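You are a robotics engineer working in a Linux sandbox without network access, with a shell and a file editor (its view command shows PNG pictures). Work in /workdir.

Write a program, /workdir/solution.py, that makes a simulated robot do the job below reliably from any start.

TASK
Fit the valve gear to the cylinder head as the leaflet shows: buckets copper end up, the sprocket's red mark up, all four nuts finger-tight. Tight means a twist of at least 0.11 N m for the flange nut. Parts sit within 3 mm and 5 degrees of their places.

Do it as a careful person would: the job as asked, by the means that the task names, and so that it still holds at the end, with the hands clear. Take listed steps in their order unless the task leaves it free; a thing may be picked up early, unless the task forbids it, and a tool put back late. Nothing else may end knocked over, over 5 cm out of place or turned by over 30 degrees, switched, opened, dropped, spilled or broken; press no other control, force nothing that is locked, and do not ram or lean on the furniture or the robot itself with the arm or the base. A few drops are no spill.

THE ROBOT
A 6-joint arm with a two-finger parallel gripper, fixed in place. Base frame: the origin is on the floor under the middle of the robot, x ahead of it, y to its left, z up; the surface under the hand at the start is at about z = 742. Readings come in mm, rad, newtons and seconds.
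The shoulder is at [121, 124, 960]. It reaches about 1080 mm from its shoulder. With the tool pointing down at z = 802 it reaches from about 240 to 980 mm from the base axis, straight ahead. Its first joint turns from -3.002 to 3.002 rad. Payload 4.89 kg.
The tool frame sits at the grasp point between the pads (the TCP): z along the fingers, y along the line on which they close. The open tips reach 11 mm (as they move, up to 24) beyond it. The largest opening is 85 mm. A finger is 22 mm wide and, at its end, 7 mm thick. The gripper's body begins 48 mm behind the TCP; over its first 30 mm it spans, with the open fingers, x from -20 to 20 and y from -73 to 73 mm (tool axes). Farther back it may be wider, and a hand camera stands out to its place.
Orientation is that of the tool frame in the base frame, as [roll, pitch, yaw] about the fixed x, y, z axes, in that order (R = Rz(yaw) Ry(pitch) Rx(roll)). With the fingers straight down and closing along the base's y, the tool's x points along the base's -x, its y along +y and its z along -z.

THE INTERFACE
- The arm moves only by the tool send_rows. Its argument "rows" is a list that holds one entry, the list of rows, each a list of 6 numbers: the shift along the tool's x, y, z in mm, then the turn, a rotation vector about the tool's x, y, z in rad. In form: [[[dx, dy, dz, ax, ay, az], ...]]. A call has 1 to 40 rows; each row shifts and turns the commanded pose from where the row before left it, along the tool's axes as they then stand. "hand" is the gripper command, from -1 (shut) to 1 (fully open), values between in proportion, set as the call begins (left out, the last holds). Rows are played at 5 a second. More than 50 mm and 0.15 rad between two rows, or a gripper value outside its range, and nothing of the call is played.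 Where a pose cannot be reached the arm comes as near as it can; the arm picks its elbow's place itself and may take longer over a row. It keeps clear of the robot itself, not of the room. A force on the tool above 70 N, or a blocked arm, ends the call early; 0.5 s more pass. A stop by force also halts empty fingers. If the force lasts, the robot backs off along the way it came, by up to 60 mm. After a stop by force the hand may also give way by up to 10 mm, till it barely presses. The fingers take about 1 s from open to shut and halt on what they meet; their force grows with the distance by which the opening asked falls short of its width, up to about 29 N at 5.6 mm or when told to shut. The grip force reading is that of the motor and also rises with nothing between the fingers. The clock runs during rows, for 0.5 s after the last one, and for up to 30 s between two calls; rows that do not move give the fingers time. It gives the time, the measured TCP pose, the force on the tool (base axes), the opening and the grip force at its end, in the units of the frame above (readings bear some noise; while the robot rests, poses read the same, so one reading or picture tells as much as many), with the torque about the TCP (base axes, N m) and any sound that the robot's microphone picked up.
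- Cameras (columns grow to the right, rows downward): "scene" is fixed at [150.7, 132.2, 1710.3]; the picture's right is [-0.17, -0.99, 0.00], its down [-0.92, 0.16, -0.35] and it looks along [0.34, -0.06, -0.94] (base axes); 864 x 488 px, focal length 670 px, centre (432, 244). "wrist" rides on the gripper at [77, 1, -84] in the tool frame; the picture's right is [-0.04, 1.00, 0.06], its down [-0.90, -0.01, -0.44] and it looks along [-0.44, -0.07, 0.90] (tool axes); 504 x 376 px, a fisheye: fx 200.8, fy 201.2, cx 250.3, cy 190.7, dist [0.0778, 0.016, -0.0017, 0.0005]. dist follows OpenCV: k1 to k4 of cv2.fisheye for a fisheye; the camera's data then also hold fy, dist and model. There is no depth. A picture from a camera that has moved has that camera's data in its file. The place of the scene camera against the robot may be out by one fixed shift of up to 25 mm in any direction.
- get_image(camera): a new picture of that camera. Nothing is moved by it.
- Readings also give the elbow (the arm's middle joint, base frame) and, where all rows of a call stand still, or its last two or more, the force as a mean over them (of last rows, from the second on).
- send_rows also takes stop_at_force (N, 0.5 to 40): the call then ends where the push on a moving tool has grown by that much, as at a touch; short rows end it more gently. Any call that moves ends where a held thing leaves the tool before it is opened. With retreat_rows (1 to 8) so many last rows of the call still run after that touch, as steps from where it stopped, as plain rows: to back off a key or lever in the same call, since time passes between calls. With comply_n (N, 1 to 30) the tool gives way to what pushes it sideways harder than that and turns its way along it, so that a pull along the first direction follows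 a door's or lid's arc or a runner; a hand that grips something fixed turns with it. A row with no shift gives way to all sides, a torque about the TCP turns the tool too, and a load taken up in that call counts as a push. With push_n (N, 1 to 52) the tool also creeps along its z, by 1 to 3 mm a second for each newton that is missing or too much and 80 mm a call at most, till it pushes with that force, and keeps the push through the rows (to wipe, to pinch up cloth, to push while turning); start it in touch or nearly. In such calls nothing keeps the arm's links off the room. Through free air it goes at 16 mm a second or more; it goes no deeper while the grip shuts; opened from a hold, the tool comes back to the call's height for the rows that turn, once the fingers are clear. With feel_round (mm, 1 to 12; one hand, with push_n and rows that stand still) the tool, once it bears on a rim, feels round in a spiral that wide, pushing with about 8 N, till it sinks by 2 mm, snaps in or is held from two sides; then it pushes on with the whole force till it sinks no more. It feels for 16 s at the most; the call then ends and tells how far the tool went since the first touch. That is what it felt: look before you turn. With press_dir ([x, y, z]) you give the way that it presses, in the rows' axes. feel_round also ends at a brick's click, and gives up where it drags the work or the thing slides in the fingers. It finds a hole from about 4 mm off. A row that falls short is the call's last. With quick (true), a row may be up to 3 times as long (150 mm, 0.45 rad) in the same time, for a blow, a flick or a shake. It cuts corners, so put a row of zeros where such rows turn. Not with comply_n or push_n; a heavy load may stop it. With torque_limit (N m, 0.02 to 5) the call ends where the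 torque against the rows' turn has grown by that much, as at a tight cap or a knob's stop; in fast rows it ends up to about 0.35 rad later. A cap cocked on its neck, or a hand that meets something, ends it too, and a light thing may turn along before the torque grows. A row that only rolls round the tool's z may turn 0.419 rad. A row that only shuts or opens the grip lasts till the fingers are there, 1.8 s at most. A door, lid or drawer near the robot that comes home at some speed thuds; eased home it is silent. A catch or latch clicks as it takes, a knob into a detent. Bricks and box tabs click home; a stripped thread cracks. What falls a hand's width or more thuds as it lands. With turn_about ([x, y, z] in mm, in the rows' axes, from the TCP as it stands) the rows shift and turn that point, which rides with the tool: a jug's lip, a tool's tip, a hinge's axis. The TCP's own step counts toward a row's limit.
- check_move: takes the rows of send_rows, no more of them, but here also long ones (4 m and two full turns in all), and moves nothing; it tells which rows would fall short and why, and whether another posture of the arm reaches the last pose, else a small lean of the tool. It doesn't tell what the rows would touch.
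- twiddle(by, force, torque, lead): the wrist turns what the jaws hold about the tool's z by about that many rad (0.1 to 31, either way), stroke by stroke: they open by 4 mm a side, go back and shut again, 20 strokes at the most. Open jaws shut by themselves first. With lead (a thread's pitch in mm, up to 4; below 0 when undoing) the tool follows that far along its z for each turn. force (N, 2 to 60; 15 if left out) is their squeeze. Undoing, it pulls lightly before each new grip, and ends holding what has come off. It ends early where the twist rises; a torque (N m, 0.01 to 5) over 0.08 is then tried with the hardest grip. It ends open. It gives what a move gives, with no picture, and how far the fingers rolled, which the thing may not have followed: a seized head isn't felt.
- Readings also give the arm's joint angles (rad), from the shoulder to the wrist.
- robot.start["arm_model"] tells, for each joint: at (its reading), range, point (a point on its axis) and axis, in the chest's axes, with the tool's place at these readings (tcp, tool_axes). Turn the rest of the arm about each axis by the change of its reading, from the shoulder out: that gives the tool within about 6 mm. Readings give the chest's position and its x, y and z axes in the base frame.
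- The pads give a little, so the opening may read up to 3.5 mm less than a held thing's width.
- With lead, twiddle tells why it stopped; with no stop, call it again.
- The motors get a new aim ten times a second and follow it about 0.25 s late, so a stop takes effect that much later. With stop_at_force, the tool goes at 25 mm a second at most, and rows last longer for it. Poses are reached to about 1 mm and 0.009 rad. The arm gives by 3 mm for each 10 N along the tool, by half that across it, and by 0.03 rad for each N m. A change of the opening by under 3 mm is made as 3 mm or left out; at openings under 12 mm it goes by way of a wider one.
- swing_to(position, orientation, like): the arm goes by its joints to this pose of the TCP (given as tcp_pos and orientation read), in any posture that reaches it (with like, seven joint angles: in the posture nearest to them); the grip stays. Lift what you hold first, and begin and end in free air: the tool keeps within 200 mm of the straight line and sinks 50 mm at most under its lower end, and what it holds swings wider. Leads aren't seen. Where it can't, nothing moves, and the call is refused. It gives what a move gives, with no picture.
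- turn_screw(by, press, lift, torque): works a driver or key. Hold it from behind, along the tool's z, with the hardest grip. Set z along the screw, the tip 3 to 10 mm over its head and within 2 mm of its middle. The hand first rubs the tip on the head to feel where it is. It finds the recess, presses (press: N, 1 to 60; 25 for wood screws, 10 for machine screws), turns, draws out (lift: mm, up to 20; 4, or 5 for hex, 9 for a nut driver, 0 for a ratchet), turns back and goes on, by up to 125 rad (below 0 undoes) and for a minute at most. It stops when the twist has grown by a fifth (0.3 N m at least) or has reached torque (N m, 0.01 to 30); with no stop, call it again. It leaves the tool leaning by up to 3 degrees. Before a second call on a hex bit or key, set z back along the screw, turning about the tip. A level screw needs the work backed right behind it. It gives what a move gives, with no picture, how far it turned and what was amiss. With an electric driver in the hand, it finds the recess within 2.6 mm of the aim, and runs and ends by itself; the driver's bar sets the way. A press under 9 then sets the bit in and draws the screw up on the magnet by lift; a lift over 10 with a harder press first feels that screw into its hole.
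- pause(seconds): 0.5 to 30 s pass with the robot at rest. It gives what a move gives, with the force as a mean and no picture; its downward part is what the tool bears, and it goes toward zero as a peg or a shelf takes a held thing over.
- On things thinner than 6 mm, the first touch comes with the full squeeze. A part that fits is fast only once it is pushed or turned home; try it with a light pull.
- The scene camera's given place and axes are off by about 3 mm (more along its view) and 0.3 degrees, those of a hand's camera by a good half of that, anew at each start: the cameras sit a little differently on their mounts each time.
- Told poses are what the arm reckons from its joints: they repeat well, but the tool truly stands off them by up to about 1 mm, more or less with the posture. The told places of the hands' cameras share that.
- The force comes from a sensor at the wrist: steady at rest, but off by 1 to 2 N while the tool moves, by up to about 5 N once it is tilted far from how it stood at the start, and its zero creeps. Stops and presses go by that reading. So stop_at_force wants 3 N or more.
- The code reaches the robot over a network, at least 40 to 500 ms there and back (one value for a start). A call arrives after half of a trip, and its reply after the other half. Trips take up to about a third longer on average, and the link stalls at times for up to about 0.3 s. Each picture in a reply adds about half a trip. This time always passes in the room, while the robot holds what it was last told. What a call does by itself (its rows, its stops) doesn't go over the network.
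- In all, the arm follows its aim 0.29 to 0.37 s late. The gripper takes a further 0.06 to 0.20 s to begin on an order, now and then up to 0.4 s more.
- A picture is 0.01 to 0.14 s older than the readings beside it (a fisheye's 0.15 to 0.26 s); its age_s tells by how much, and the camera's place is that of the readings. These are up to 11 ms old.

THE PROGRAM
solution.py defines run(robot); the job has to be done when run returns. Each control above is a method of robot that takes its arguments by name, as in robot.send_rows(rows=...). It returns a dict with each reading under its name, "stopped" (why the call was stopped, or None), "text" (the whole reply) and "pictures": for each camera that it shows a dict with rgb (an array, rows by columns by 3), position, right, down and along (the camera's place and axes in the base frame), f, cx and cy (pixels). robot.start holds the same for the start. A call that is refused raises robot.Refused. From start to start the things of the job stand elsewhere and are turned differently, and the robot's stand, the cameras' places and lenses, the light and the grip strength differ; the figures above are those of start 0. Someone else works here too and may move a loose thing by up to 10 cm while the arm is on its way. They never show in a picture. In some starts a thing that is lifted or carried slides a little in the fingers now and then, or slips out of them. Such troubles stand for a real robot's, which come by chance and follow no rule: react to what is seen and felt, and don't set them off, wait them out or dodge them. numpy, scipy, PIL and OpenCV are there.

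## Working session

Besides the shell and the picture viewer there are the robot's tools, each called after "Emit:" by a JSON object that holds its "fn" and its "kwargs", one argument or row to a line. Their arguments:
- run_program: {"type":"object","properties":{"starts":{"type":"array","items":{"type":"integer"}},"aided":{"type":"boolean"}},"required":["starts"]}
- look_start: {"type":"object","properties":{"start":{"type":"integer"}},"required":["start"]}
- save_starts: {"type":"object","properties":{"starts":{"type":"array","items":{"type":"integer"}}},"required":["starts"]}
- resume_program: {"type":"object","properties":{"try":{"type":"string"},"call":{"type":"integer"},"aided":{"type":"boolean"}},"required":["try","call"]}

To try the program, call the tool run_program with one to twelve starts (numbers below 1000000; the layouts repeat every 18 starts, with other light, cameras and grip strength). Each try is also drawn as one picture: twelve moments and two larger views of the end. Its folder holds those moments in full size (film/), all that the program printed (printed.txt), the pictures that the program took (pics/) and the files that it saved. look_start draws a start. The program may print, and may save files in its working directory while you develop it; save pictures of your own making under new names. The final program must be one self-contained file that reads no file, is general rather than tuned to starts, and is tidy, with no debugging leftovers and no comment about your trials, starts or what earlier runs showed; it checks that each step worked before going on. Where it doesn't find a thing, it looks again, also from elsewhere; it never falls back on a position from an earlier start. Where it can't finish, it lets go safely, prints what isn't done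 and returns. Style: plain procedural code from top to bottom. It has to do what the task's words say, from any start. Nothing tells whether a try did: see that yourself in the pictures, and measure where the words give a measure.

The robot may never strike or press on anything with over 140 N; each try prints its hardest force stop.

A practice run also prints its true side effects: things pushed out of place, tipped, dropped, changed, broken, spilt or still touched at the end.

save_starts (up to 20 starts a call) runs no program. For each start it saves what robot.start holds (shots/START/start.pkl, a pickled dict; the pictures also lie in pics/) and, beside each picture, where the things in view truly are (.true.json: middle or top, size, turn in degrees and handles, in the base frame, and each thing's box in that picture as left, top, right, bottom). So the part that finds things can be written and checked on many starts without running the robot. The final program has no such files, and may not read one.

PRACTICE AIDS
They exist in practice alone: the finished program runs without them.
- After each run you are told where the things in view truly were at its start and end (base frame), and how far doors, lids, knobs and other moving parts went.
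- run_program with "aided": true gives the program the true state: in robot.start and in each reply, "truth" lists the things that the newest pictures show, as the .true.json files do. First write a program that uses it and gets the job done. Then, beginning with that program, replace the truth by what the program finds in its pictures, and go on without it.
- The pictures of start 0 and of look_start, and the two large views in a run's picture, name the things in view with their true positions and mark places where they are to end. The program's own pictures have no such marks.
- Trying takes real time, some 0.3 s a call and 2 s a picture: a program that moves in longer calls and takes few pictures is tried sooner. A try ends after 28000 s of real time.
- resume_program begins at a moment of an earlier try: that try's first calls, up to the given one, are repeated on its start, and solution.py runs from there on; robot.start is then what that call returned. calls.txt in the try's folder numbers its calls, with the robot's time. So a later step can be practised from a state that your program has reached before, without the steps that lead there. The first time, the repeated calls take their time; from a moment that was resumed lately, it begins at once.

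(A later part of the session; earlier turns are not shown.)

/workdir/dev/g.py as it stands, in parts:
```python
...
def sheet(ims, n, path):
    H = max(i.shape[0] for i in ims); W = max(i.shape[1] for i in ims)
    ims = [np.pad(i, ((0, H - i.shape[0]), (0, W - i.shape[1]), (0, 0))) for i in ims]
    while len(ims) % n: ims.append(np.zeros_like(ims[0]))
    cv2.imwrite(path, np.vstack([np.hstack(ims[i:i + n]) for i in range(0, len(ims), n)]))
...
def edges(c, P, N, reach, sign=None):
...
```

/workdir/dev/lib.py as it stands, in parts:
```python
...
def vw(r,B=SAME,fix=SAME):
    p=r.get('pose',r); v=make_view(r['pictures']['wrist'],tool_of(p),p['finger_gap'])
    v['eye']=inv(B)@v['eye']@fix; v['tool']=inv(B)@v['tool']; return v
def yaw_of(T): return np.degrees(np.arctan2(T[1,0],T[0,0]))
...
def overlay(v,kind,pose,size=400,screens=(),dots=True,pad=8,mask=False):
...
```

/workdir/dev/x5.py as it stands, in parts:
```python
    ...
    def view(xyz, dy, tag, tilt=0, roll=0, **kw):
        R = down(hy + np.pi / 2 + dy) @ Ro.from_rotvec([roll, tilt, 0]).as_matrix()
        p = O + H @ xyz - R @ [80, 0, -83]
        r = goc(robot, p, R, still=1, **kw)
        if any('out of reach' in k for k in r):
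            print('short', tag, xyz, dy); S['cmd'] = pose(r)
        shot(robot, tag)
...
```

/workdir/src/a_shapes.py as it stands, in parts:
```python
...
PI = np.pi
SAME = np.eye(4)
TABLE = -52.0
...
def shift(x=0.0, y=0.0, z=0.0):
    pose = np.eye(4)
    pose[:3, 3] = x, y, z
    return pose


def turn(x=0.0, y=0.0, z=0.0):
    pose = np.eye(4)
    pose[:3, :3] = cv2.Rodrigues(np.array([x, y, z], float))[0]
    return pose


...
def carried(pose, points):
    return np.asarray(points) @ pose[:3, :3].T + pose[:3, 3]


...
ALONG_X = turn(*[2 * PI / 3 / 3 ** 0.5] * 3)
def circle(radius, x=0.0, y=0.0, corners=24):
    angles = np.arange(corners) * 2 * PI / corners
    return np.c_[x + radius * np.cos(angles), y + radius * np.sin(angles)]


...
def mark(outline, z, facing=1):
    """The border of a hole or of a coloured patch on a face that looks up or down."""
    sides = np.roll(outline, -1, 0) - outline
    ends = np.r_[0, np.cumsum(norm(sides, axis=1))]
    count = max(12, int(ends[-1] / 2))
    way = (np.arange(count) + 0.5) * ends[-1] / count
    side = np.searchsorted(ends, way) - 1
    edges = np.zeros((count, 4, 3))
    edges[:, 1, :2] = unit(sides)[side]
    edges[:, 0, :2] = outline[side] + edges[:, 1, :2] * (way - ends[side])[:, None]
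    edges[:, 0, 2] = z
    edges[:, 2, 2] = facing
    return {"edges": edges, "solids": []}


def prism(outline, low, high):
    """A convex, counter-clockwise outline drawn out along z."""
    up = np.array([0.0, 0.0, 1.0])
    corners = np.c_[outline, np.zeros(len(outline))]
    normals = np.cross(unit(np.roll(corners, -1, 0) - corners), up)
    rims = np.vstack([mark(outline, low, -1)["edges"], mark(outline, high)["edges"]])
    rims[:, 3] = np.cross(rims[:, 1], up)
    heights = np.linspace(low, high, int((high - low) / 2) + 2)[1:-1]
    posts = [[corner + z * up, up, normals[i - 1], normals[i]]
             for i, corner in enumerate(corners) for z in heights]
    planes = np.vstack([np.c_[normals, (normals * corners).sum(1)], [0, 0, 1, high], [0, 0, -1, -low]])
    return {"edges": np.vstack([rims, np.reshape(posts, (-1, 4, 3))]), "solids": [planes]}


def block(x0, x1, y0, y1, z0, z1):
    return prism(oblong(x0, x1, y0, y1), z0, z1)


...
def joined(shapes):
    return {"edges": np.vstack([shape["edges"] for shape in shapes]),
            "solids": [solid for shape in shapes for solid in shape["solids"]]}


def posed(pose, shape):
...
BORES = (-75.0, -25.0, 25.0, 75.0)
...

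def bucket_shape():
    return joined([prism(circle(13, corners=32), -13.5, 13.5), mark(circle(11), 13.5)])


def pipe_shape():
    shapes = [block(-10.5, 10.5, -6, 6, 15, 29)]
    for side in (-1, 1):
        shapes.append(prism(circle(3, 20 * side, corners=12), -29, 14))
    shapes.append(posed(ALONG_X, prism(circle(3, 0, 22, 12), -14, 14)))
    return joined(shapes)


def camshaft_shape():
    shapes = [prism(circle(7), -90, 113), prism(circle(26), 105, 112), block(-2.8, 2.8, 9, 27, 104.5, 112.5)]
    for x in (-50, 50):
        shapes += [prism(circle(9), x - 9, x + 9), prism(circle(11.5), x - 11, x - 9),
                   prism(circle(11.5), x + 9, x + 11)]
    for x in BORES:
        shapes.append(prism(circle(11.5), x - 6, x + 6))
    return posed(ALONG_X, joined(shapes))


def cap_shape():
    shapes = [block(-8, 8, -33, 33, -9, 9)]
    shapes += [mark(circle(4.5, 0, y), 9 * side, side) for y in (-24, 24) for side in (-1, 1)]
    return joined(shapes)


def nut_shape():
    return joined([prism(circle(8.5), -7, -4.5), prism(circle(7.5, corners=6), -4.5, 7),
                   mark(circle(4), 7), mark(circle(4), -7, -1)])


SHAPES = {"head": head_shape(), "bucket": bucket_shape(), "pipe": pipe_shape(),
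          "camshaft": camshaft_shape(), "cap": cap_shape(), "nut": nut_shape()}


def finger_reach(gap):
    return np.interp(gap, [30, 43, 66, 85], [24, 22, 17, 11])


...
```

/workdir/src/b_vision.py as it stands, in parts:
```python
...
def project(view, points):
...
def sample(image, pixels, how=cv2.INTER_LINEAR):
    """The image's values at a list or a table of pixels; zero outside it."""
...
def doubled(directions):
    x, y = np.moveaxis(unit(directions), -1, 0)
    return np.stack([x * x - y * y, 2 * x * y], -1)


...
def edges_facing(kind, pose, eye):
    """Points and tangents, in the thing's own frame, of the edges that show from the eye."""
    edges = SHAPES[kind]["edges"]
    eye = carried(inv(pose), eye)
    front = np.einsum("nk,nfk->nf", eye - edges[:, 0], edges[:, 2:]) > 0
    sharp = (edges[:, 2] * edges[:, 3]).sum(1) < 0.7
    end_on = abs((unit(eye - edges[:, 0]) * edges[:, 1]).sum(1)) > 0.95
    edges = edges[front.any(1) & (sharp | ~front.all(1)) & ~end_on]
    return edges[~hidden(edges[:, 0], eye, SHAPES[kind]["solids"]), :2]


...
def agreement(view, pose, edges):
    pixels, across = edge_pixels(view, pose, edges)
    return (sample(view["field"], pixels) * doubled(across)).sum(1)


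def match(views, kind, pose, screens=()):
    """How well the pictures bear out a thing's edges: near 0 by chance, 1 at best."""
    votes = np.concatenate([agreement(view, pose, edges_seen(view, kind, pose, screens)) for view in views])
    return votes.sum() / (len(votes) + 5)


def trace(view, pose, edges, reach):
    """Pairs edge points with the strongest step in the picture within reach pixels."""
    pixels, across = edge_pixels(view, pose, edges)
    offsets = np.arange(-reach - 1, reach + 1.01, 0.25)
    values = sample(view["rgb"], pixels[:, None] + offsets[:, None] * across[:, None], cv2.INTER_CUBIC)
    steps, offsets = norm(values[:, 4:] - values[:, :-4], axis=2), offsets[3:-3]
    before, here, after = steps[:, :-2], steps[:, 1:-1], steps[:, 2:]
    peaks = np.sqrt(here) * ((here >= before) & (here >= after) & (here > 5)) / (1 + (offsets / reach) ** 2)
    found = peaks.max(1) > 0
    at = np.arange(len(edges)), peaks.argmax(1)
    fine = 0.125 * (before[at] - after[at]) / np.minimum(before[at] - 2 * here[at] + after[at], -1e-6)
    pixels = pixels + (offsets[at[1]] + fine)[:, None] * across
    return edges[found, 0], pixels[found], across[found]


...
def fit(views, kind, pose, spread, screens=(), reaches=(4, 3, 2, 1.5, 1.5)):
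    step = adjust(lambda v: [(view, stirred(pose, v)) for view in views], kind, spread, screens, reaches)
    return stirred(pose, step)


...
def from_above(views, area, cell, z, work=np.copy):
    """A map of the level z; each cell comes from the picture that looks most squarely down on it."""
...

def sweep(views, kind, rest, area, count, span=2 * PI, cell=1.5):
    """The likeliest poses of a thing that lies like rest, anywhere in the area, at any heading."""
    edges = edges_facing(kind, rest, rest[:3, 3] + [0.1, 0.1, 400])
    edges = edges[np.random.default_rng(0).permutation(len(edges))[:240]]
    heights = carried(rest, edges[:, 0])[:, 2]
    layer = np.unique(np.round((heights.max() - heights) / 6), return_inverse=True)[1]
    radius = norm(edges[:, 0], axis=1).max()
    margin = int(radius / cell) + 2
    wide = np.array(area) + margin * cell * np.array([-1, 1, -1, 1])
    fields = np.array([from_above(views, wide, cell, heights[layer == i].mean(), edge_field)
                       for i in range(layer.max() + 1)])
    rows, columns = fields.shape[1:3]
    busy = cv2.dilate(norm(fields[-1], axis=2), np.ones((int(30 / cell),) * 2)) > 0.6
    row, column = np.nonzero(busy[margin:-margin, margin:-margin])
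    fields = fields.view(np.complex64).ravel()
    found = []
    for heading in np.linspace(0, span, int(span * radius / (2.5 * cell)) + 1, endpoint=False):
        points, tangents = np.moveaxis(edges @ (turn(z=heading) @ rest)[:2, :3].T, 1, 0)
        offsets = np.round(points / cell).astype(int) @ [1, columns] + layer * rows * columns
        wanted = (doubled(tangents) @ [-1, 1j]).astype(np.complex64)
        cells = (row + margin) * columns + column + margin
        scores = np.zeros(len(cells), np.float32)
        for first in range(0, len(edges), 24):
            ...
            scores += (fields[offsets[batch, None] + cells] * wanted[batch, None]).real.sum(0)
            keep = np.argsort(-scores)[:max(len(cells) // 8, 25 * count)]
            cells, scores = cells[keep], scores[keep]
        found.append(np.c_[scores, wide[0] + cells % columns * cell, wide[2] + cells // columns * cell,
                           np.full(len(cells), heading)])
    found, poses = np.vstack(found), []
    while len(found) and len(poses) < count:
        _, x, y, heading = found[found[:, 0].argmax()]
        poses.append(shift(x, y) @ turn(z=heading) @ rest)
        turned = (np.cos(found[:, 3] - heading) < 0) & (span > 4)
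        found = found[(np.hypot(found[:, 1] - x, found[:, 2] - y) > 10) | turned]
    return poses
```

View /workdir/v/b.png

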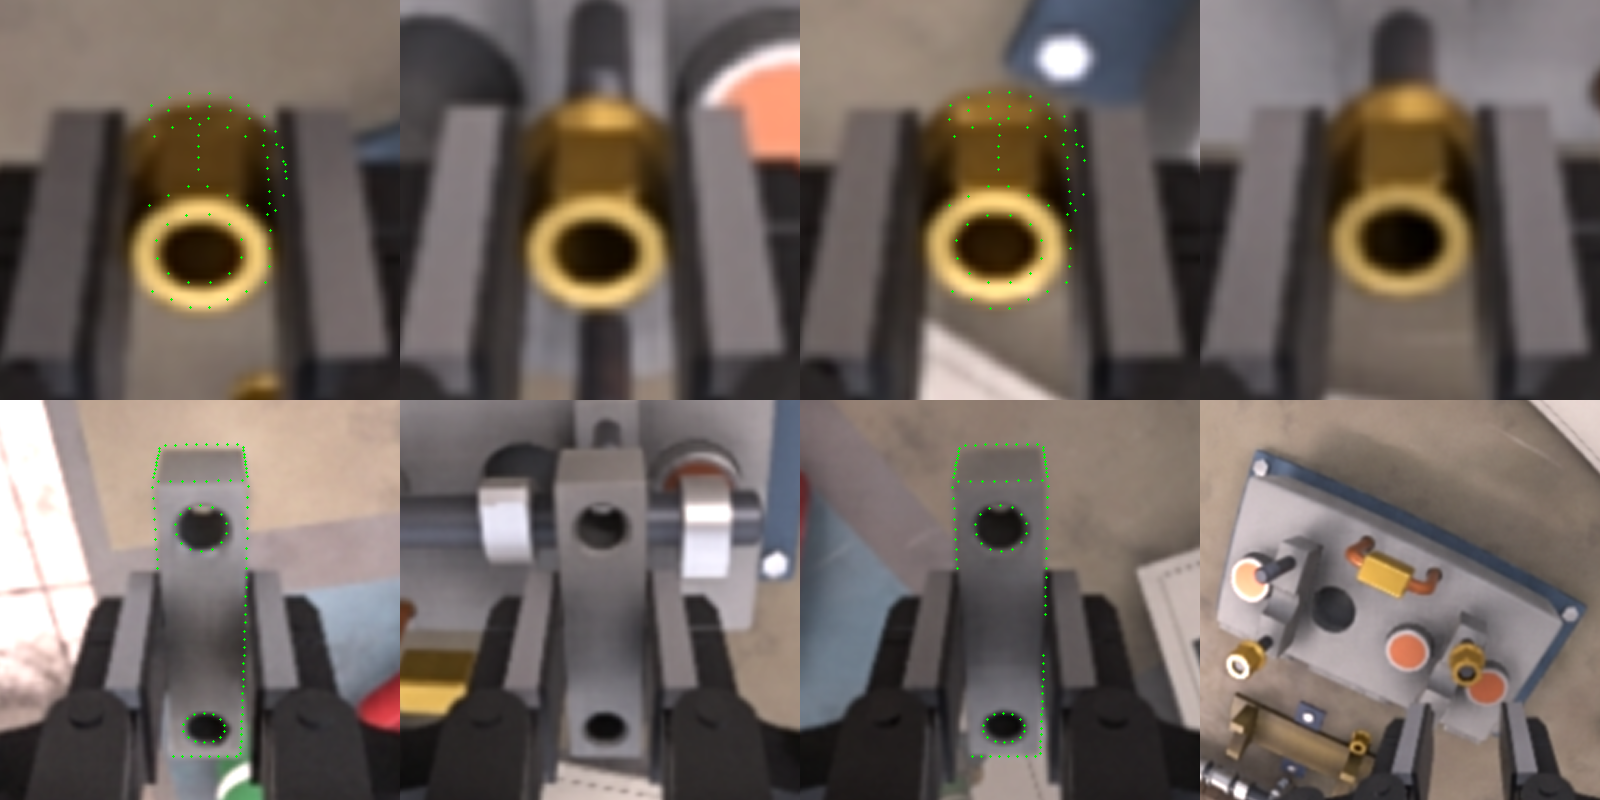

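```bash
cd /workdir && python3 - <<'E'
s=open('src/a_shapes.py').read()
a=s.index('def bucket_shape'); b=s.index('SHAPES = ')
s=s[:a]+'''def bucket_shape():
    return joined([prism(circle(12.9, corners=32), -13.5, 13.5), mark(circle(10.6), 13.5)])


def pipe_shape():
    shapes = [block(-10.4, 10.4, -5.9, 5.9, 15, 29)]
    for side in (-1, 1):
        path = np.array([(20, -29), (20, 13.7), (17.6, 19.6), (11.5, 22), (9, 22)]) * [side, 1]
        for (x, z), (dx, dz) in zip(path, np.diff(path, axis=0)):
            tube = prism(circle(2.9, corners=16), 0, np.hypot(dx, dz))
            tube["edges"] = tube["edges"][tube["edges"][:, 1, 2] > 0]
            shapes.append(posed(shift(x, 0, z) @ turn(y=np.arctan2(dx, dz)), tube))
    return joined(shapes)


def camshaft_shape():
    lobe = np.vstack([circle(4.7, 11.2, corners=18)[[-2, -1, 0, 1, 2]], circle(11.3)[4:21]])
    shapes = [prism(circle(7.4), -89.5, 113.5), prism(circle(26), 106, 113), block(-2.7, 2.7, 10, 27.5, 105.5, 113.5)]
    shapes += [prism(circle(8.9), x - 9, x + 9) for x in (-50, 50)]
    shapes += [prism(circle(11.3), x - 1.3, x + 1.3) for x in (39.5, 60.5)]
    shapes += [posed(turn(z=nose), prism(lobe, x - 6, x + 6)) for x, nose in zip(BORES, (0.63, 2.59, 2.86, 0.46))]
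    return posed(ALONG_X, joined(shapes))


def cap_shape():
    shapes = [block(-8, 8, -33, 33, -9, 9)]
    for side in (-1, 1):
        shapes += [mark(circle(4.2, 0, y), 9 * side, side) for y in (-24, 24)]
        shapes.append(posed(ALONG_X, mark(circle(9.3, 0, -9)[:13], 8 * side, side)))
    cap = joined(shapes)
    points = cap["edges"][:, 0]
    return dict(cap, edges=cap["edges"][(abs(points[:, 1]) > 9.3) | (points[:, 2] > -8.9)])


def nut_shape():
    return joined([prism(circle(8.3), -7, -5), prism(circle(6.7), -5.5, 7),
                   mark(circle(3.4), 7), mark(circle(3.4), -7, -1)])


'''+s[b:]
s=s.replace('''    edges[:, 2, 2] = facing
''','''    edges[:, 1] *= facing
    edges[:, 2, 2] = facing
''').replace("rims[:, 3] = np.cross(rims[:, 1], up)","rims[:, 3] = np.cross(rims[:, 1], rims[:, 2])").replace("The border of a hole or of a coloured patch","The border of a hole or of a darker patch")
open('src/a_shapes.py','w').write(s)
s=open('src/b_vision.py').read()
s=s.replace('''SHAPES[kind]["solids"]), :2]''','''SHAPES[kind]["solids"])]''').replace("Points and tangents, in the thing's own frame, of the edges that show from the eye.","The edges, in the thing's own frame, that show from the eye.")
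s=s.replace('''    steps, offsets = norm(values[:, 4:] - values[:, :-4], axis=2), offsets[3:-3]
''','''    changes, offsets = values[:, 4:] - values[:, :-4], offsets[3:-3]
    is_mark = ~edges[:, 3].any(1)
    steps = norm(changes, axis=2) * ~(is_mark[:, None] & (changes[..., 1:].sum(2) > 0))
''')
s=s.replace('''def trace(''','''def tint(view, pose, spots):
    """How much redder than green, and greener than blue, some spots of a thing look."""
    pixels = project(view, carried(pose, spots))
    if not sample(view["clear"], pixels, cv2.INTER_NEAREST).all():
        return np.zeros(2)
    return -np.diff(np.log(sample(view["rgb"], pixels).mean(0) + 10))


def trace(''')
open('src/b_vision.py','w').write(s)
E
cat > dev/t8.py <<'E'
from lib import *
cal=pickle.load(open('dev/cal.pkl','rb'))
K=dict(bucket=('tappet bucket',shift(z=TABLE+13.5),0,12,np.c_[circle(6,corners=6),np.full(6,13.5)]),nut=('flange nut',shift(z=TABLE+7),0,30,np.c_[circle(5,corners=8),np.full(8,5)]),cap=('bearing cap',shift(z=TABLE+9),PI,6,[[0,-10,9],[0,10,9]]),
 pipe=('oil pipe',shift(z=TABLE+33),PI,8,[[-5,0,27],[5,0,27]]),camshaft=('camshaft',None,2*PI,3,[[109,0,27]]))
R={k:[] for k in K};T={k:0 for k in K}
for s,(B,fix) in cal.items():
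    if not s: continue
    L=pickle.load(open(f'runs/009_start{s}/log.pkl','rb'))
    V=[vw(r,B,fix) for g,r in L if g in('survey','over')]
    wb=tint(V[0],SAME,[[0,0,0],[0,30,0],[0,-30,0],[80,35,0],[-80,35,0]])
    tr=[t for g,r in L for t in r['truth']]
    for kind,(name,rest,span,n,spots) in K.items():
        t0=time.time()
        for rs in [rest] if rest is not None else [shift(z=TABLE+34),shift(z=TABLE+18)@turn(y=-.08)]:
          for rank,p in enumerate(sweep(V,kind,rs,(-400,450,-260,240),n,span)):
            W=sorted(V,key=lambda v:norm(v['eye'][:2,3]-p[:2,3]))[:2]
            q=fit(W,kind,p,[3,3,3,.2,.05,.05] if kind=='camshaft' else [3,3,1,0,0,.05*(span>0)],SHAPES['head']['solids'])
            c=carried(B@q,[11.5*(kind=='camshaft'),0,0])
            t=min(tr,key=lambda t:norm(t['centre']-c)); d=norm(t['centre']-c)
            R[kind].append((t['name'] if d<5 else '-',s,rank,round(float(match(W,kind,q,SHAPES['head']['solids'])),2),q[:3,3].round(),max([tint(w,q,spots)-wb for w in W],key=sum)))
        T[kind]+=(time.time()-t0)/12
for kind,rs in R.items():
    good=[r for r in rs if r[0]==K[kind][0]]; bad=sorted([r for r in rs if r[0]!=K[kind][0]],key=lambda r:-r[3])
    print(kind,round(T[kind],1),len(good),'rank',max(r[2] for r in good),'score',sorted(r[3] for r in good)[:6],'tint',np.min([r[5] for r in good],0),np.max([r[5] for r in good],0))
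    for r in [r for r in bad if r[0]!='pillar nut'][:7]: print('   ',*r)
    if kind=='nut': print([r[3] for r in bad if r[0]=='pillar nut']); [print('   ',*r) for r in [r for r in bad if r[0]!='pillar nut' and r[5][1]>.35][:6]]
E
python3 dev/t8.py
```

```text
Traceback (most recent call last):
  File "/workdir/dev/t8.py", line 15, in <module>
    for rank,p in enumerate(sweep(V,kind,rs,(-400,450,-260,240),n,span)):
                            ~~~~~^^^^^^^^^^^^^^^^^^^^^^^^^^^^^^^^^^^^^^
  File "/workdir/src/b_vision.py", line 207, in sweep
    points, tangents = np.moveaxis(edges @ (turn(z=heading) @ rest)[:2, :3].T, 1, 0)
    ^^^^^^^^^^^^^^^^
ValueError: too many values to unpack (expected 2)
```

```bash
cd /workdir && sed -i 's/permutation(len(edges))\[:240\]\]/permutation(len(edges))[:240], :2]/' src/b_vision.py && time python3 dev/t8.py
```

```text
bucket 0.2 48 rank 3 score [0.65, 0.66, 0.67, 0.68, 0.69, 0.69] tint [0.16 0.27] [0.59 0.57]
    - 12 4 0.48 [-366.  -73.  -38.] [0.16 0.66]
    - 3 4 0.45 [-347.   -8.  -39.] [0.12 0.74]
    - 6 5 0.44 [-341.  -29.  -38.] [0.19 0.73]
    - 10 5 0.43 [-339.  -12.  -38.] [0.11 0.7 ]
    - 5 6 0.43 [-327.    4.  -38.] [0.18 0.59]
    - 11 10 0.42 [-206. -121.  -39.] [0.05 0.  ]
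    - 9 4 0.42 [-314.  -52.  -38.] [0.21 0.67]
nut 0.5 48 rank 20 score [0.45, 0.46, 0.48, 0.49, 0.49, 0.51] tint [0.08 0.3 ] [0.24 0.72]
    large yellow gear 14 3 0.64 [-316.  -50.  -45.] [0.05 0.07]
    large yellow gear 16 0 0.62 [-309.  -31.  -45.] [0.07 0.07]
    large yellow gear 2 3 0.6 [-332.  -13.  -45.] [0.05 0.09]
    large yellow gear 8 5 0.6 [-344.  -95.  -44.] [0.06 0.1 ]
    - 11 5 0.59 [-114.   52.  -45.] [0.   0.01]
    - 5 26 0.59 [115. -52. -45.] [-0.03 -0.02]
    - 8 9 0.59 [-117.   53.  -45.] [-0.    0.01]
[0.58, 0.57, 0.55, 0.54, 0.53, 0.53, 0.51, 0.5, 0.5, 0.49, 0.41]
    - 8 6 0.48 [-20. -80. -45.] [0.5  0.58]
    - 10 20 0.45 [-284. -128.  -45.] [0.47 0.44]
    - 2 19 0.45 [-277. -156.  -45.] [0.5  0.47]
    - 3 28 0.45 [  27. -169.  -45.] [0.16 0.36]
    - 9 19 0.43 [-39. -91. -45.] [0.52 0.39]
    - 6 21 0.42 [ -56. -103.  -45.] [0.52 0.38]
cap 0.6 24 rank 1 score [0.63, 0.66, 0.66, 0.67, 0.67, 0.68] tint [-0.01 -0.01] [0.02 0.06]
    - 9 2 0.73 [ -1. -46. -43.] [0.02 0.02]
    - 5 3 0.7 [ -1. -46. -43.] [0.01 0.03]
    - 10 3 0.62 [  0. -46. -43.] [0.03 0.04]
    - 2 5 0.55 [-14. -46. -43.] [0.01 0.02]
    - 12 2 0.52 [  0. -46. -43.] [0.02 0.02]
    - 9 3 0.5 [113. -26. -43.] [-0.2  -0.16]
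    - 11 2 0.48 [114.  28. -43.] [-0.17 -0.17]Traceback (most recent call last):
  File "/workdir/dev/t8.py", line 24, in <module>
    print(kind,round(T[kind],1),len(good),'rank',max(r[2] for r in good),'score',sorted(r[3] for r in good)[:6],'tint',np.min([r[5] for r in good],0),np.max([r[5] for r in good],0))
                                                 ~~~^^^^^^^^^^^^^^^^^^^^
ValueError: max() iterable argument is empty

real	2m30.651s
user	2m31.194s
sys	0m1.973s
```

```bash
cd /workdir && python3 - <<'E'
s=open('src/b_vision.py').read()
s=s.replace('''    return (sample(view["field"], pixels) * doubled(across)).sum(1)
''','''    votes = (sample(view["field"], pixels) * doubled(across)).sum(1)
    lighter_inside = (sample(view["rgb"], pixels + across) - sample(view["rgb"], pixels - across))[:, 1:].sum(1) > 0
    return np.where(lighter_inside & ~edges[:, 3].any(1), -abs(votes), votes)
''')
s=s.replace('''    busy = cv2.dilate(norm(fields[-1], axis=2), np.ones((int(30 / cell),) * 2)) > 0.6
    row, column = np.nonzero(busy[margin:-margin, margin:-margin])
''','''    likely = cv2.dilate(norm(fields[-1], axis=2), np.ones((int(30 / cell),) * 2)) > 0.6
    if kind in ("nut", "pipe"):
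        brass = is_brass(tints(from_above(views, wide, cell, heights.max())))
        likely &= cv2.dilate(brass.astype(np.uint8), np.ones((margin + 2,) * 2)) > 0
    row, column = np.nonzero(likely[margin:-margin, margin:-margin])
''')
s=s.replace('''def tint(view, pose, spots):
    """How much redder than green, and greener than blue, some spots of a thing look."""
''','''def tints(rgb):
    """How much redder than green, and how much greener than blue, colours are."""
    return -np.diff(np.log(rgb + 10), axis=-1)


def is_brass(tint):
    return (tint[..., 1] > 0.22) & (tint[..., 0] > 0.03) & (tint[..., 0] < 0.7 * tint[..., 1])


def tint(view, pose, spots):
''').replace('''-np.diff(np.log(sample(view["rgb"], pixels).mean(0) + 10))''','''tints(sample(view["rgb"], pixels).mean(0))''')
open('src/b_vision.py','w').write(s)
s=open('dev/t8.py').read()
s=s.replace("            W=sorted","            if abs(p[0,3])<124 and abs(p[1,3])<62: continue\n            W=sorted").replace("    print(kind,round","    if good: print(kind,round").replace("    if not s: continue","    if not s or s%2!=int(sys.argv[1]): continue")
open('dev/t8.py','w').write(s)
E
(python3 dev/t8.py 0 > /tmp/o0 & python3 dev/t8.py 1 >/tmp/o1; wait); cat /tmp/o0 /tmp/o1 | grep -v '^    large'
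```

```text
bucket 0.1 28 rank 3 score [0.36, 0.49, 0.49, 0.51, 0.51, 0.56] tint [0.16 0.28] [0.55 0.57]
    - 12 4 0.46 [-366.  -73.  -38.] [0.16 0.66]
    - 6 5 0.39 [-341.  -29.  -38.] [0.19 0.73]
    - 10 5 0.34 [-339.  -12.  -38.] [0.11 0.7 ]
    - 8 7 0.34 [-334.  -99.  -39.] [0.07 0.48]
    - 16 9 0.32 [-298.  -28.  -39.] [0.1  0.57]
    - 14 5 0.31 [-309.  -44.  -39.] [0.2  0.72]
    - 2 11 0.3 [-351.   67.  -39.] [0.12 0.51]
nut 0.3 28 rank 6 score [0.45, 0.48, 0.49, 0.51, 0.53, 0.54] tint [0.08 0.3 ] [0.24 0.67]
[0.58, 0.55, 0.53, 0.5, 0.5, 0.41, 0.36]
    - 2 18 0.38 [-357.   74.  -45.] [0.17 0.75]
    - 8 12 0.33 [-210. -143.  -45.] [0.19 0.7 ]
    - 12 8 0.27 [-184. -148.  -45.] [0.31 0.4 ]
    - 12 10 0.27 [-222. -148.  -45.] [0.33 0.39]
    - 12 11 0.25 [-233. -137.  -45.] [0.17 0.4 ]
    - 16 6 0.25 [  27. -170.  -45.] [0.18 0.39]
cap 0.3 14 rank 1 score [0.58, 0.62, 0.65, 0.65, 0.66, 0.68] tint [-0.   -0.01] [0.02 0.06]
    - 10 2 0.33 [-244. -251.  -43.] [0.09 0.12]
    - 12 5 0.25 [ 42. 231. -43.] [0.02 0.04]
    - 6 5 0.22 [272. 207. -44.] [0.07 0.11]
    - 14 5 0.19 [-398.  224.  -43.] [0.05 0.05]
    - 10 4 0.15 [ 26. 175. -43.] [0.08 0.1 ]
    - 16 5 0.15 [ 35. 191. -43.] [0.04 0.06]
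    - 8 5 0.14 [-360.  202.  -44.] [0.03 0.09]
pipe 0.4 2 rank 2 score [0.42, 0.48] tint [0.17 0.67] [0.19 0.79]
    - 6 4 0.52 [-399.  222.  -19.] [ 0.   -0.05]
    - 8 1 0.4 [ -16. -145.  -19.] [0.19 0.36]
    - 6 2 0.39 [ -17. -152.  -19.] [ 0.04 -0.01]
    - 6 5 0.35 [-390.  207.  -19.] [ 0.   -0.05]
    - 2 2 0.33 [-205. -135.  -19.] [0.16 0.23]
    - 14 5 0.3 [-204. -135.  -19.] [0.21 0.23]
    - 12 7 0.29 [-205. -135.  -19.] [0.14 0.29]
camshaft 6.1 7 rank 0 score [0.36, 0.39, 0.39, 0.4, 0.4, 0.41] tint [0.02 0.03] [1.01 0.19]
    - 2 2 0.26 [ 123. -157.  -25.] [0.78 0.12]
    - 6 2 0.21 [ -25. -156.  -18.] [0.32 0.14]
    - 8 1 0.2 [ -25. -157.  -18.] [0.25 0.38]
    - 12 0 0.17 [-55. 226. -13.] [0.06 0.08]
    - 14 1 0.17 [-28. 235. -34.] [0.05 0.07]
    - 10 0 0.15 [  24. -155.  -19.] [0.04 0.06]
    - 10 1 0.15 [-223. -100.  -37.] [0.09 0.13]
bucket 0.1 20 rank 3 score [0.45, 0.5, 0.52, 0.54, 0.57, 0.61] tint [0.41 0.27] [0.59 0.53]
    - 11 10 0.4 [-206. -121.  -39.] [0.05 0.  ]
    - 5 10 0.39 [332.  50. -38.] [ 1.28 -0.05]
    - 3 4 0.33 [-347.   -8.  -39.] [0.12 0.74]
    - 11 7 0.32 [-313.    1.  -39.] [0.06 0.6 ]
    - 5 6 0.31 [-327.    4.  -38.] [0.18 0.59]
    - 9 4 0.29 [-314.  -52.  -38.] [0.21 0.67]
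    - 5 7 0.25 [-366. -164.  -39.] [ 0.36 -0.02]
nut 0.2 20 rank 6 score [0.46, 0.49, 0.51, 0.51, 0.54, 0.55] tint [0.1  0.41] [0.24 0.72]
    - 13 8 0.5 [ 29. -94. -45.] [0.01 0.02]
    - 13 5 0.45 [141. -52. -45.] [0.02 0.03]
[0.57, 0.54, 0.53, 0.51, 0.49]
    - 11 6 0.38 [-181.  -69.  -44.] [0.54 0.44]
    - 3 7 0.38 [  27. -169.  -45.] [0.16 0.36]
    - 11 9 0.3 [-210. -144.  -45.] [0.24 0.73]
    - 11 7 0.26 [  25. -169.  -45.] [0.14 0.37]
    - 11 10 0.26 [-198. -143.  -45.] [0.23 0.71]
    - 3 21 0.26 [-184. -146.  -45.] [0.33 0.49]
cap 0.2 10 rank 1 score [0.66, 0.66, 0.67, 0.69, 0.7, 0.73] tint [-0.01 -0.01] [0.02 0.03]
pipe 0.3 2 rank 7 score [0.33, 0.49] tint [0.19 0.78] [0.22 0.95]
    - 5 2 0.35 [-204. -151.  -19.] [0.16 0.49]
    - 5 1 0.31 [-205. -135.  -19.] [0.09 0.22]
    - 9 3 0.29 [-205. -138.  -19.] [0.14 0.3 ]
    - 9 1 0.21 [ -65. -142.  -18.] [0.12 0.25]
    - 13 0 0.2 [  69. -157.  -19.] [0.03 0.11]
    - 11 0 0.14 [215. 237. -20.] [0.05 0.07]
    - 9 6 0.14 [  33. -142.  -19.] [0.14 0.26]
camshaft 4.2 5 rank 0 score [0.34, 0.36, 0.36, 0.37, 0.38] tint [ 0.01 -0.03] [1.04 0.24]
    - 9 1 0.2 [ -25. -158.  -17.] [0.16 0.31]
    - 3 2 0.18 [ -12. -179.  -32.] [0.05 0.19]
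    - 5 2 0.18 [ -25. -154.  -19.] [0.1  0.33]
    - 13 0 0.15 [-30. -69. -35.] [-0.01  0.03]
    - 13 1 0.14 [  13. -156.  -18.] [0.01 0.05]
    - 13 2 0.14 [  -1. -156.  -17.] [0.03 0.04]
    - 3 0 0.14 [  26. -155.  -18.] [0.01 0.02]
```

```bash
cd /workdir && python3 - <<'E'
s=open('src/b_vision.py').read()
s=s.replace('''    lighter_inside = (sample(view["rgb"], pixels + across) - sample(view["rgb"], pixels - across))[:, 1:].sum(1) > 0
    return np.where(lighter_inside & ~edges[:, 3].any(1), -abs(votes), votes)
''','''    inside, outside = [sample(view["rgb"], pixels + side * across)[:, 1:].sum(1) for side in (0.5, -0.5)]
    return np.where((inside > 1.15 * outside) & ~edges[:, 3].any(1), -abs(votes), votes)
''')
a=s.index("    likely = cv2.dilate"); b=s.index("    fields = fields.view")
s=s[:a]+'''    anchor = BRASS_AT.get(kind, np.zeros(3))
    likely = cv2.dilate(norm(fields[-1], axis=2), np.ones((int(30 / cell),) * 2)) > 0.6
    if kind in BRASS_AT:
        brass = [is_brass(tints(from_above([view], wide, cell, carried(rest, anchor)[2]))) for view in views]
        likely &= cv2.dilate(np.any(brass, 0).astype(np.uint8), np.ones((7, 7))) > 0
    row, column = np.nonzero(likely[margin:-margin, margin:-margin])
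'''+s[b:]
s=s.replace('''    radius = norm(edges[:, 0], axis=1).max()
''','''    edges[:, 0] -= BRASS_AT.get(kind, 0)
    radius = norm(edges[:, 0], axis=1).max()
''')
s=s.replace("poses.append(shift(x, y) @ turn(z=heading) @ rest)","poses.append(shift(x, y) @ turn(z=heading) @ shift(*-carried(rest, anchor)[:2]) @ rest)")
s=s.replace("def sweep(",'BRASS_AT = {"nut": np.zeros(3), "pipe": np.array([0.0, 0.0, 22.0])}\n\n\ndef sweep(')
open('src/b_vision.py','w').write(s)
E
cat > dev/t6.py <<'E'
from lib import *
cal=pickle.load(open('dev/cal.pkl','rb'));ims=[]
for s,(B,fix) in cal.items():
    if not s: continue
    L=pickle.load(open(f'runs/009_start{s}/log.pkl','rb'))
    V=[vw(r,B,fix) for g,r in L if g in('survey','over')]
    P=sweep(V,'pipe',shift(z=TABLE+33),(-400,450,-260,240),30,PI)
    k=np.argmin([norm(p[:2,3]-[-205,-145]) for p in P]);p=P[k]
    W=sorted(V,key=lambda v:norm(v['eye'][:2,3]-p[:2,3]))[:2]
    q=fit(W,'pipe',p,[3,3,1,0,0,.2]); print(s,k,p[:2,3],round(yaw_of(p)),q[:2,3],round(yaw_of(q)),match(W,'pipe',q))
    a=(-260,-150,-185,-105)
    ims.append(np.vstack([np.clip(from_above(V,a,.4,10)[::-1,:,::-1],0,255).astype(np.uint8),cv2.resize(np.dstack([norm(from_above(V,a,1.5,10,edge_field),axis=2)*255]*3)[::-1].astype(np.uint8),(275,200))]))
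sheet(ims,6,'v/a.png')
E
python3 dev/t6.py
```

```text
10 2 [-205.  -144.5] 0 [-205.05 -144.55] 0 0.48385595239488305
11 6 [-203.5 -144.5] 0 [-203.81 -144.51] -2 0.478651464832273
12 2 [-205. -149.] 10 [-204.49 -147.87] 13 0.37034087511513614
13 8 [-205.  -150.5] 10 [-204.99 -151.87] 8 0.31351217200505715
14 7 [-205.  -150.5] 10 [-203.94 -150.73] 12 0.25520622330189113
16 1 [-205. -146.] 0 [-204.42 -145.34] 3 0.43603617638870223
2 4 [-205.  -150.5] 10 [-204.64 -150.38] 6 0.30592811198812714
3 2 [-205.  -144.5] 0 [-205.09 -144.59] 0 0.3263739698409946
5 1 [-205.  -150.5] 10 [-204.24 -151.12] 12 0.3443762981248172
6 7 [-205. -146.] 0 [-205.35 -145.31] -1 0.4945887813385958
8 7 [-205.  -144.5] 0 [-204.97 -145.31] -1 0.4745475125290712
9 11 [-205. -149.] 170 [-205.07 -147.62] 166 0.3421235756532648
```

View /workdir/v/a.png

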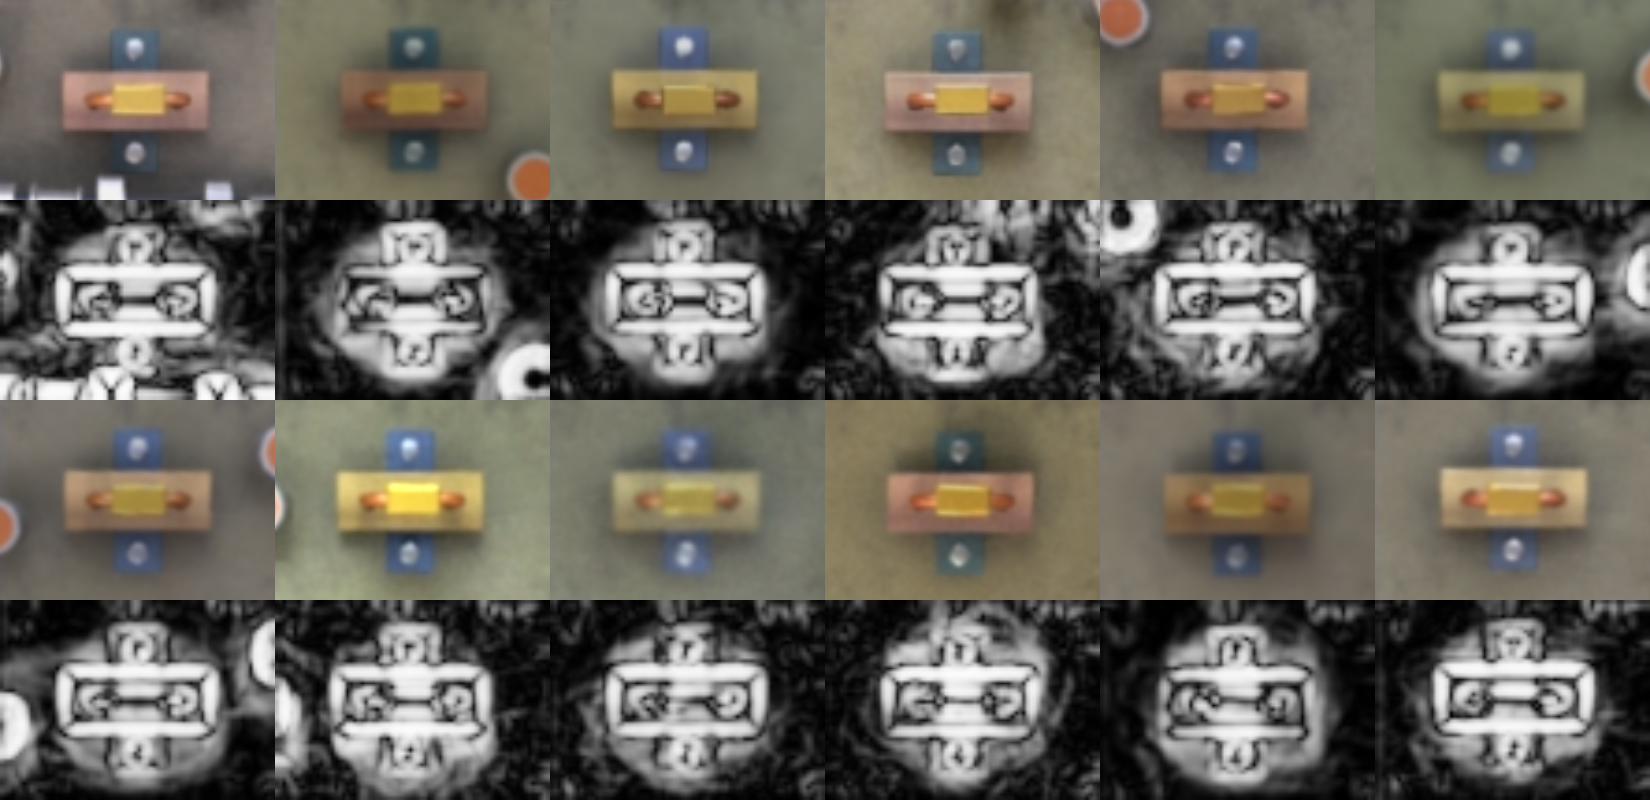

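```bash
cd /workdir && cat > dev/t6.py <<'E'
from lib import *
cal=pickle.load(open('dev/cal.pkl','rb'));ims=[]
for s in (12,16,10,8):
    B,fix=cal[s]
    L=pickle.load(open(f'runs/009_start{s}/log.pkl','rb'))
    V=[vw(r,B,fix) for g,r in L if g in('survey','over')]
    a=(-650,650,-270,400)
    ims.append(np.clip(from_above(V,a,1.5,TABLE)[::-1,:,::-1],0,255).astype(np.uint8))
    print({t['name']:(carried(inv(B),t['centre']).round().tolist(),t['size'],round(t['yaw']-yaw_of(B))) for g,r in L for t in r['truth'] if 'leaflet' in t['name']})
sheet(ims,2,'v/a.png')
B,fix=cal[0];L5=pickle.load(open('runs/005_start0/log.pkl','rb'))
V=[vw(r,B,fix) for t,r in L5 if t=='cam']
SHAPES['cradle']=joined([block(-65,65,-20,20,0,6)]+[block(x-6,x+6,*y,6,40) for x in(-50,50) for y in((-20,-12),(12,20))])
SHAPES['holder']=block(-35,35,-14,14,0,16)
sheet([overlay(V[1],'cradle',shift(-25,-155,TABLE),500),overlay(V[2],'cradle',shift(-25,-155,TABLE),500),overlay(V[4],'holder',shift(-205,-145,TABLE),500)],3,'v/b.png')
E
python3 dev/t6.py
```

```text
{'valve gear leaflet': ([-66.0, 268.0, 82.0], [420.0, 193.0, 265.0], -4), 'filter leaflet': ([555.0, 282.0, 81.0], [420.0, 193.0, 265.0], -5)}
{'valve gear leaflet': ([-10.0, 230.0, 83.0], [420.0, 193.0, 265.0], 0), 'filter leaflet': ([528.0, 227.0, 82.0], [420.0, 193.0, 265.0], 10)}
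{'valve gear leaflet': ([1.0, 220.0, 84.0], [420.0, 193.0, 265.0], -8), 'filter leaflet': ([501.0, 252.0, 83.0], [420.0, 193.0, 265.0], 18)}
{'valve gear leaflet': ([-13.0, 261.0, 82.0], [420.0, 193.0, 265.0], 2), 'filter leaflet': ([496.0, 244.0, 82.0], [420.0, 193.0, 265.0], -23)}
```

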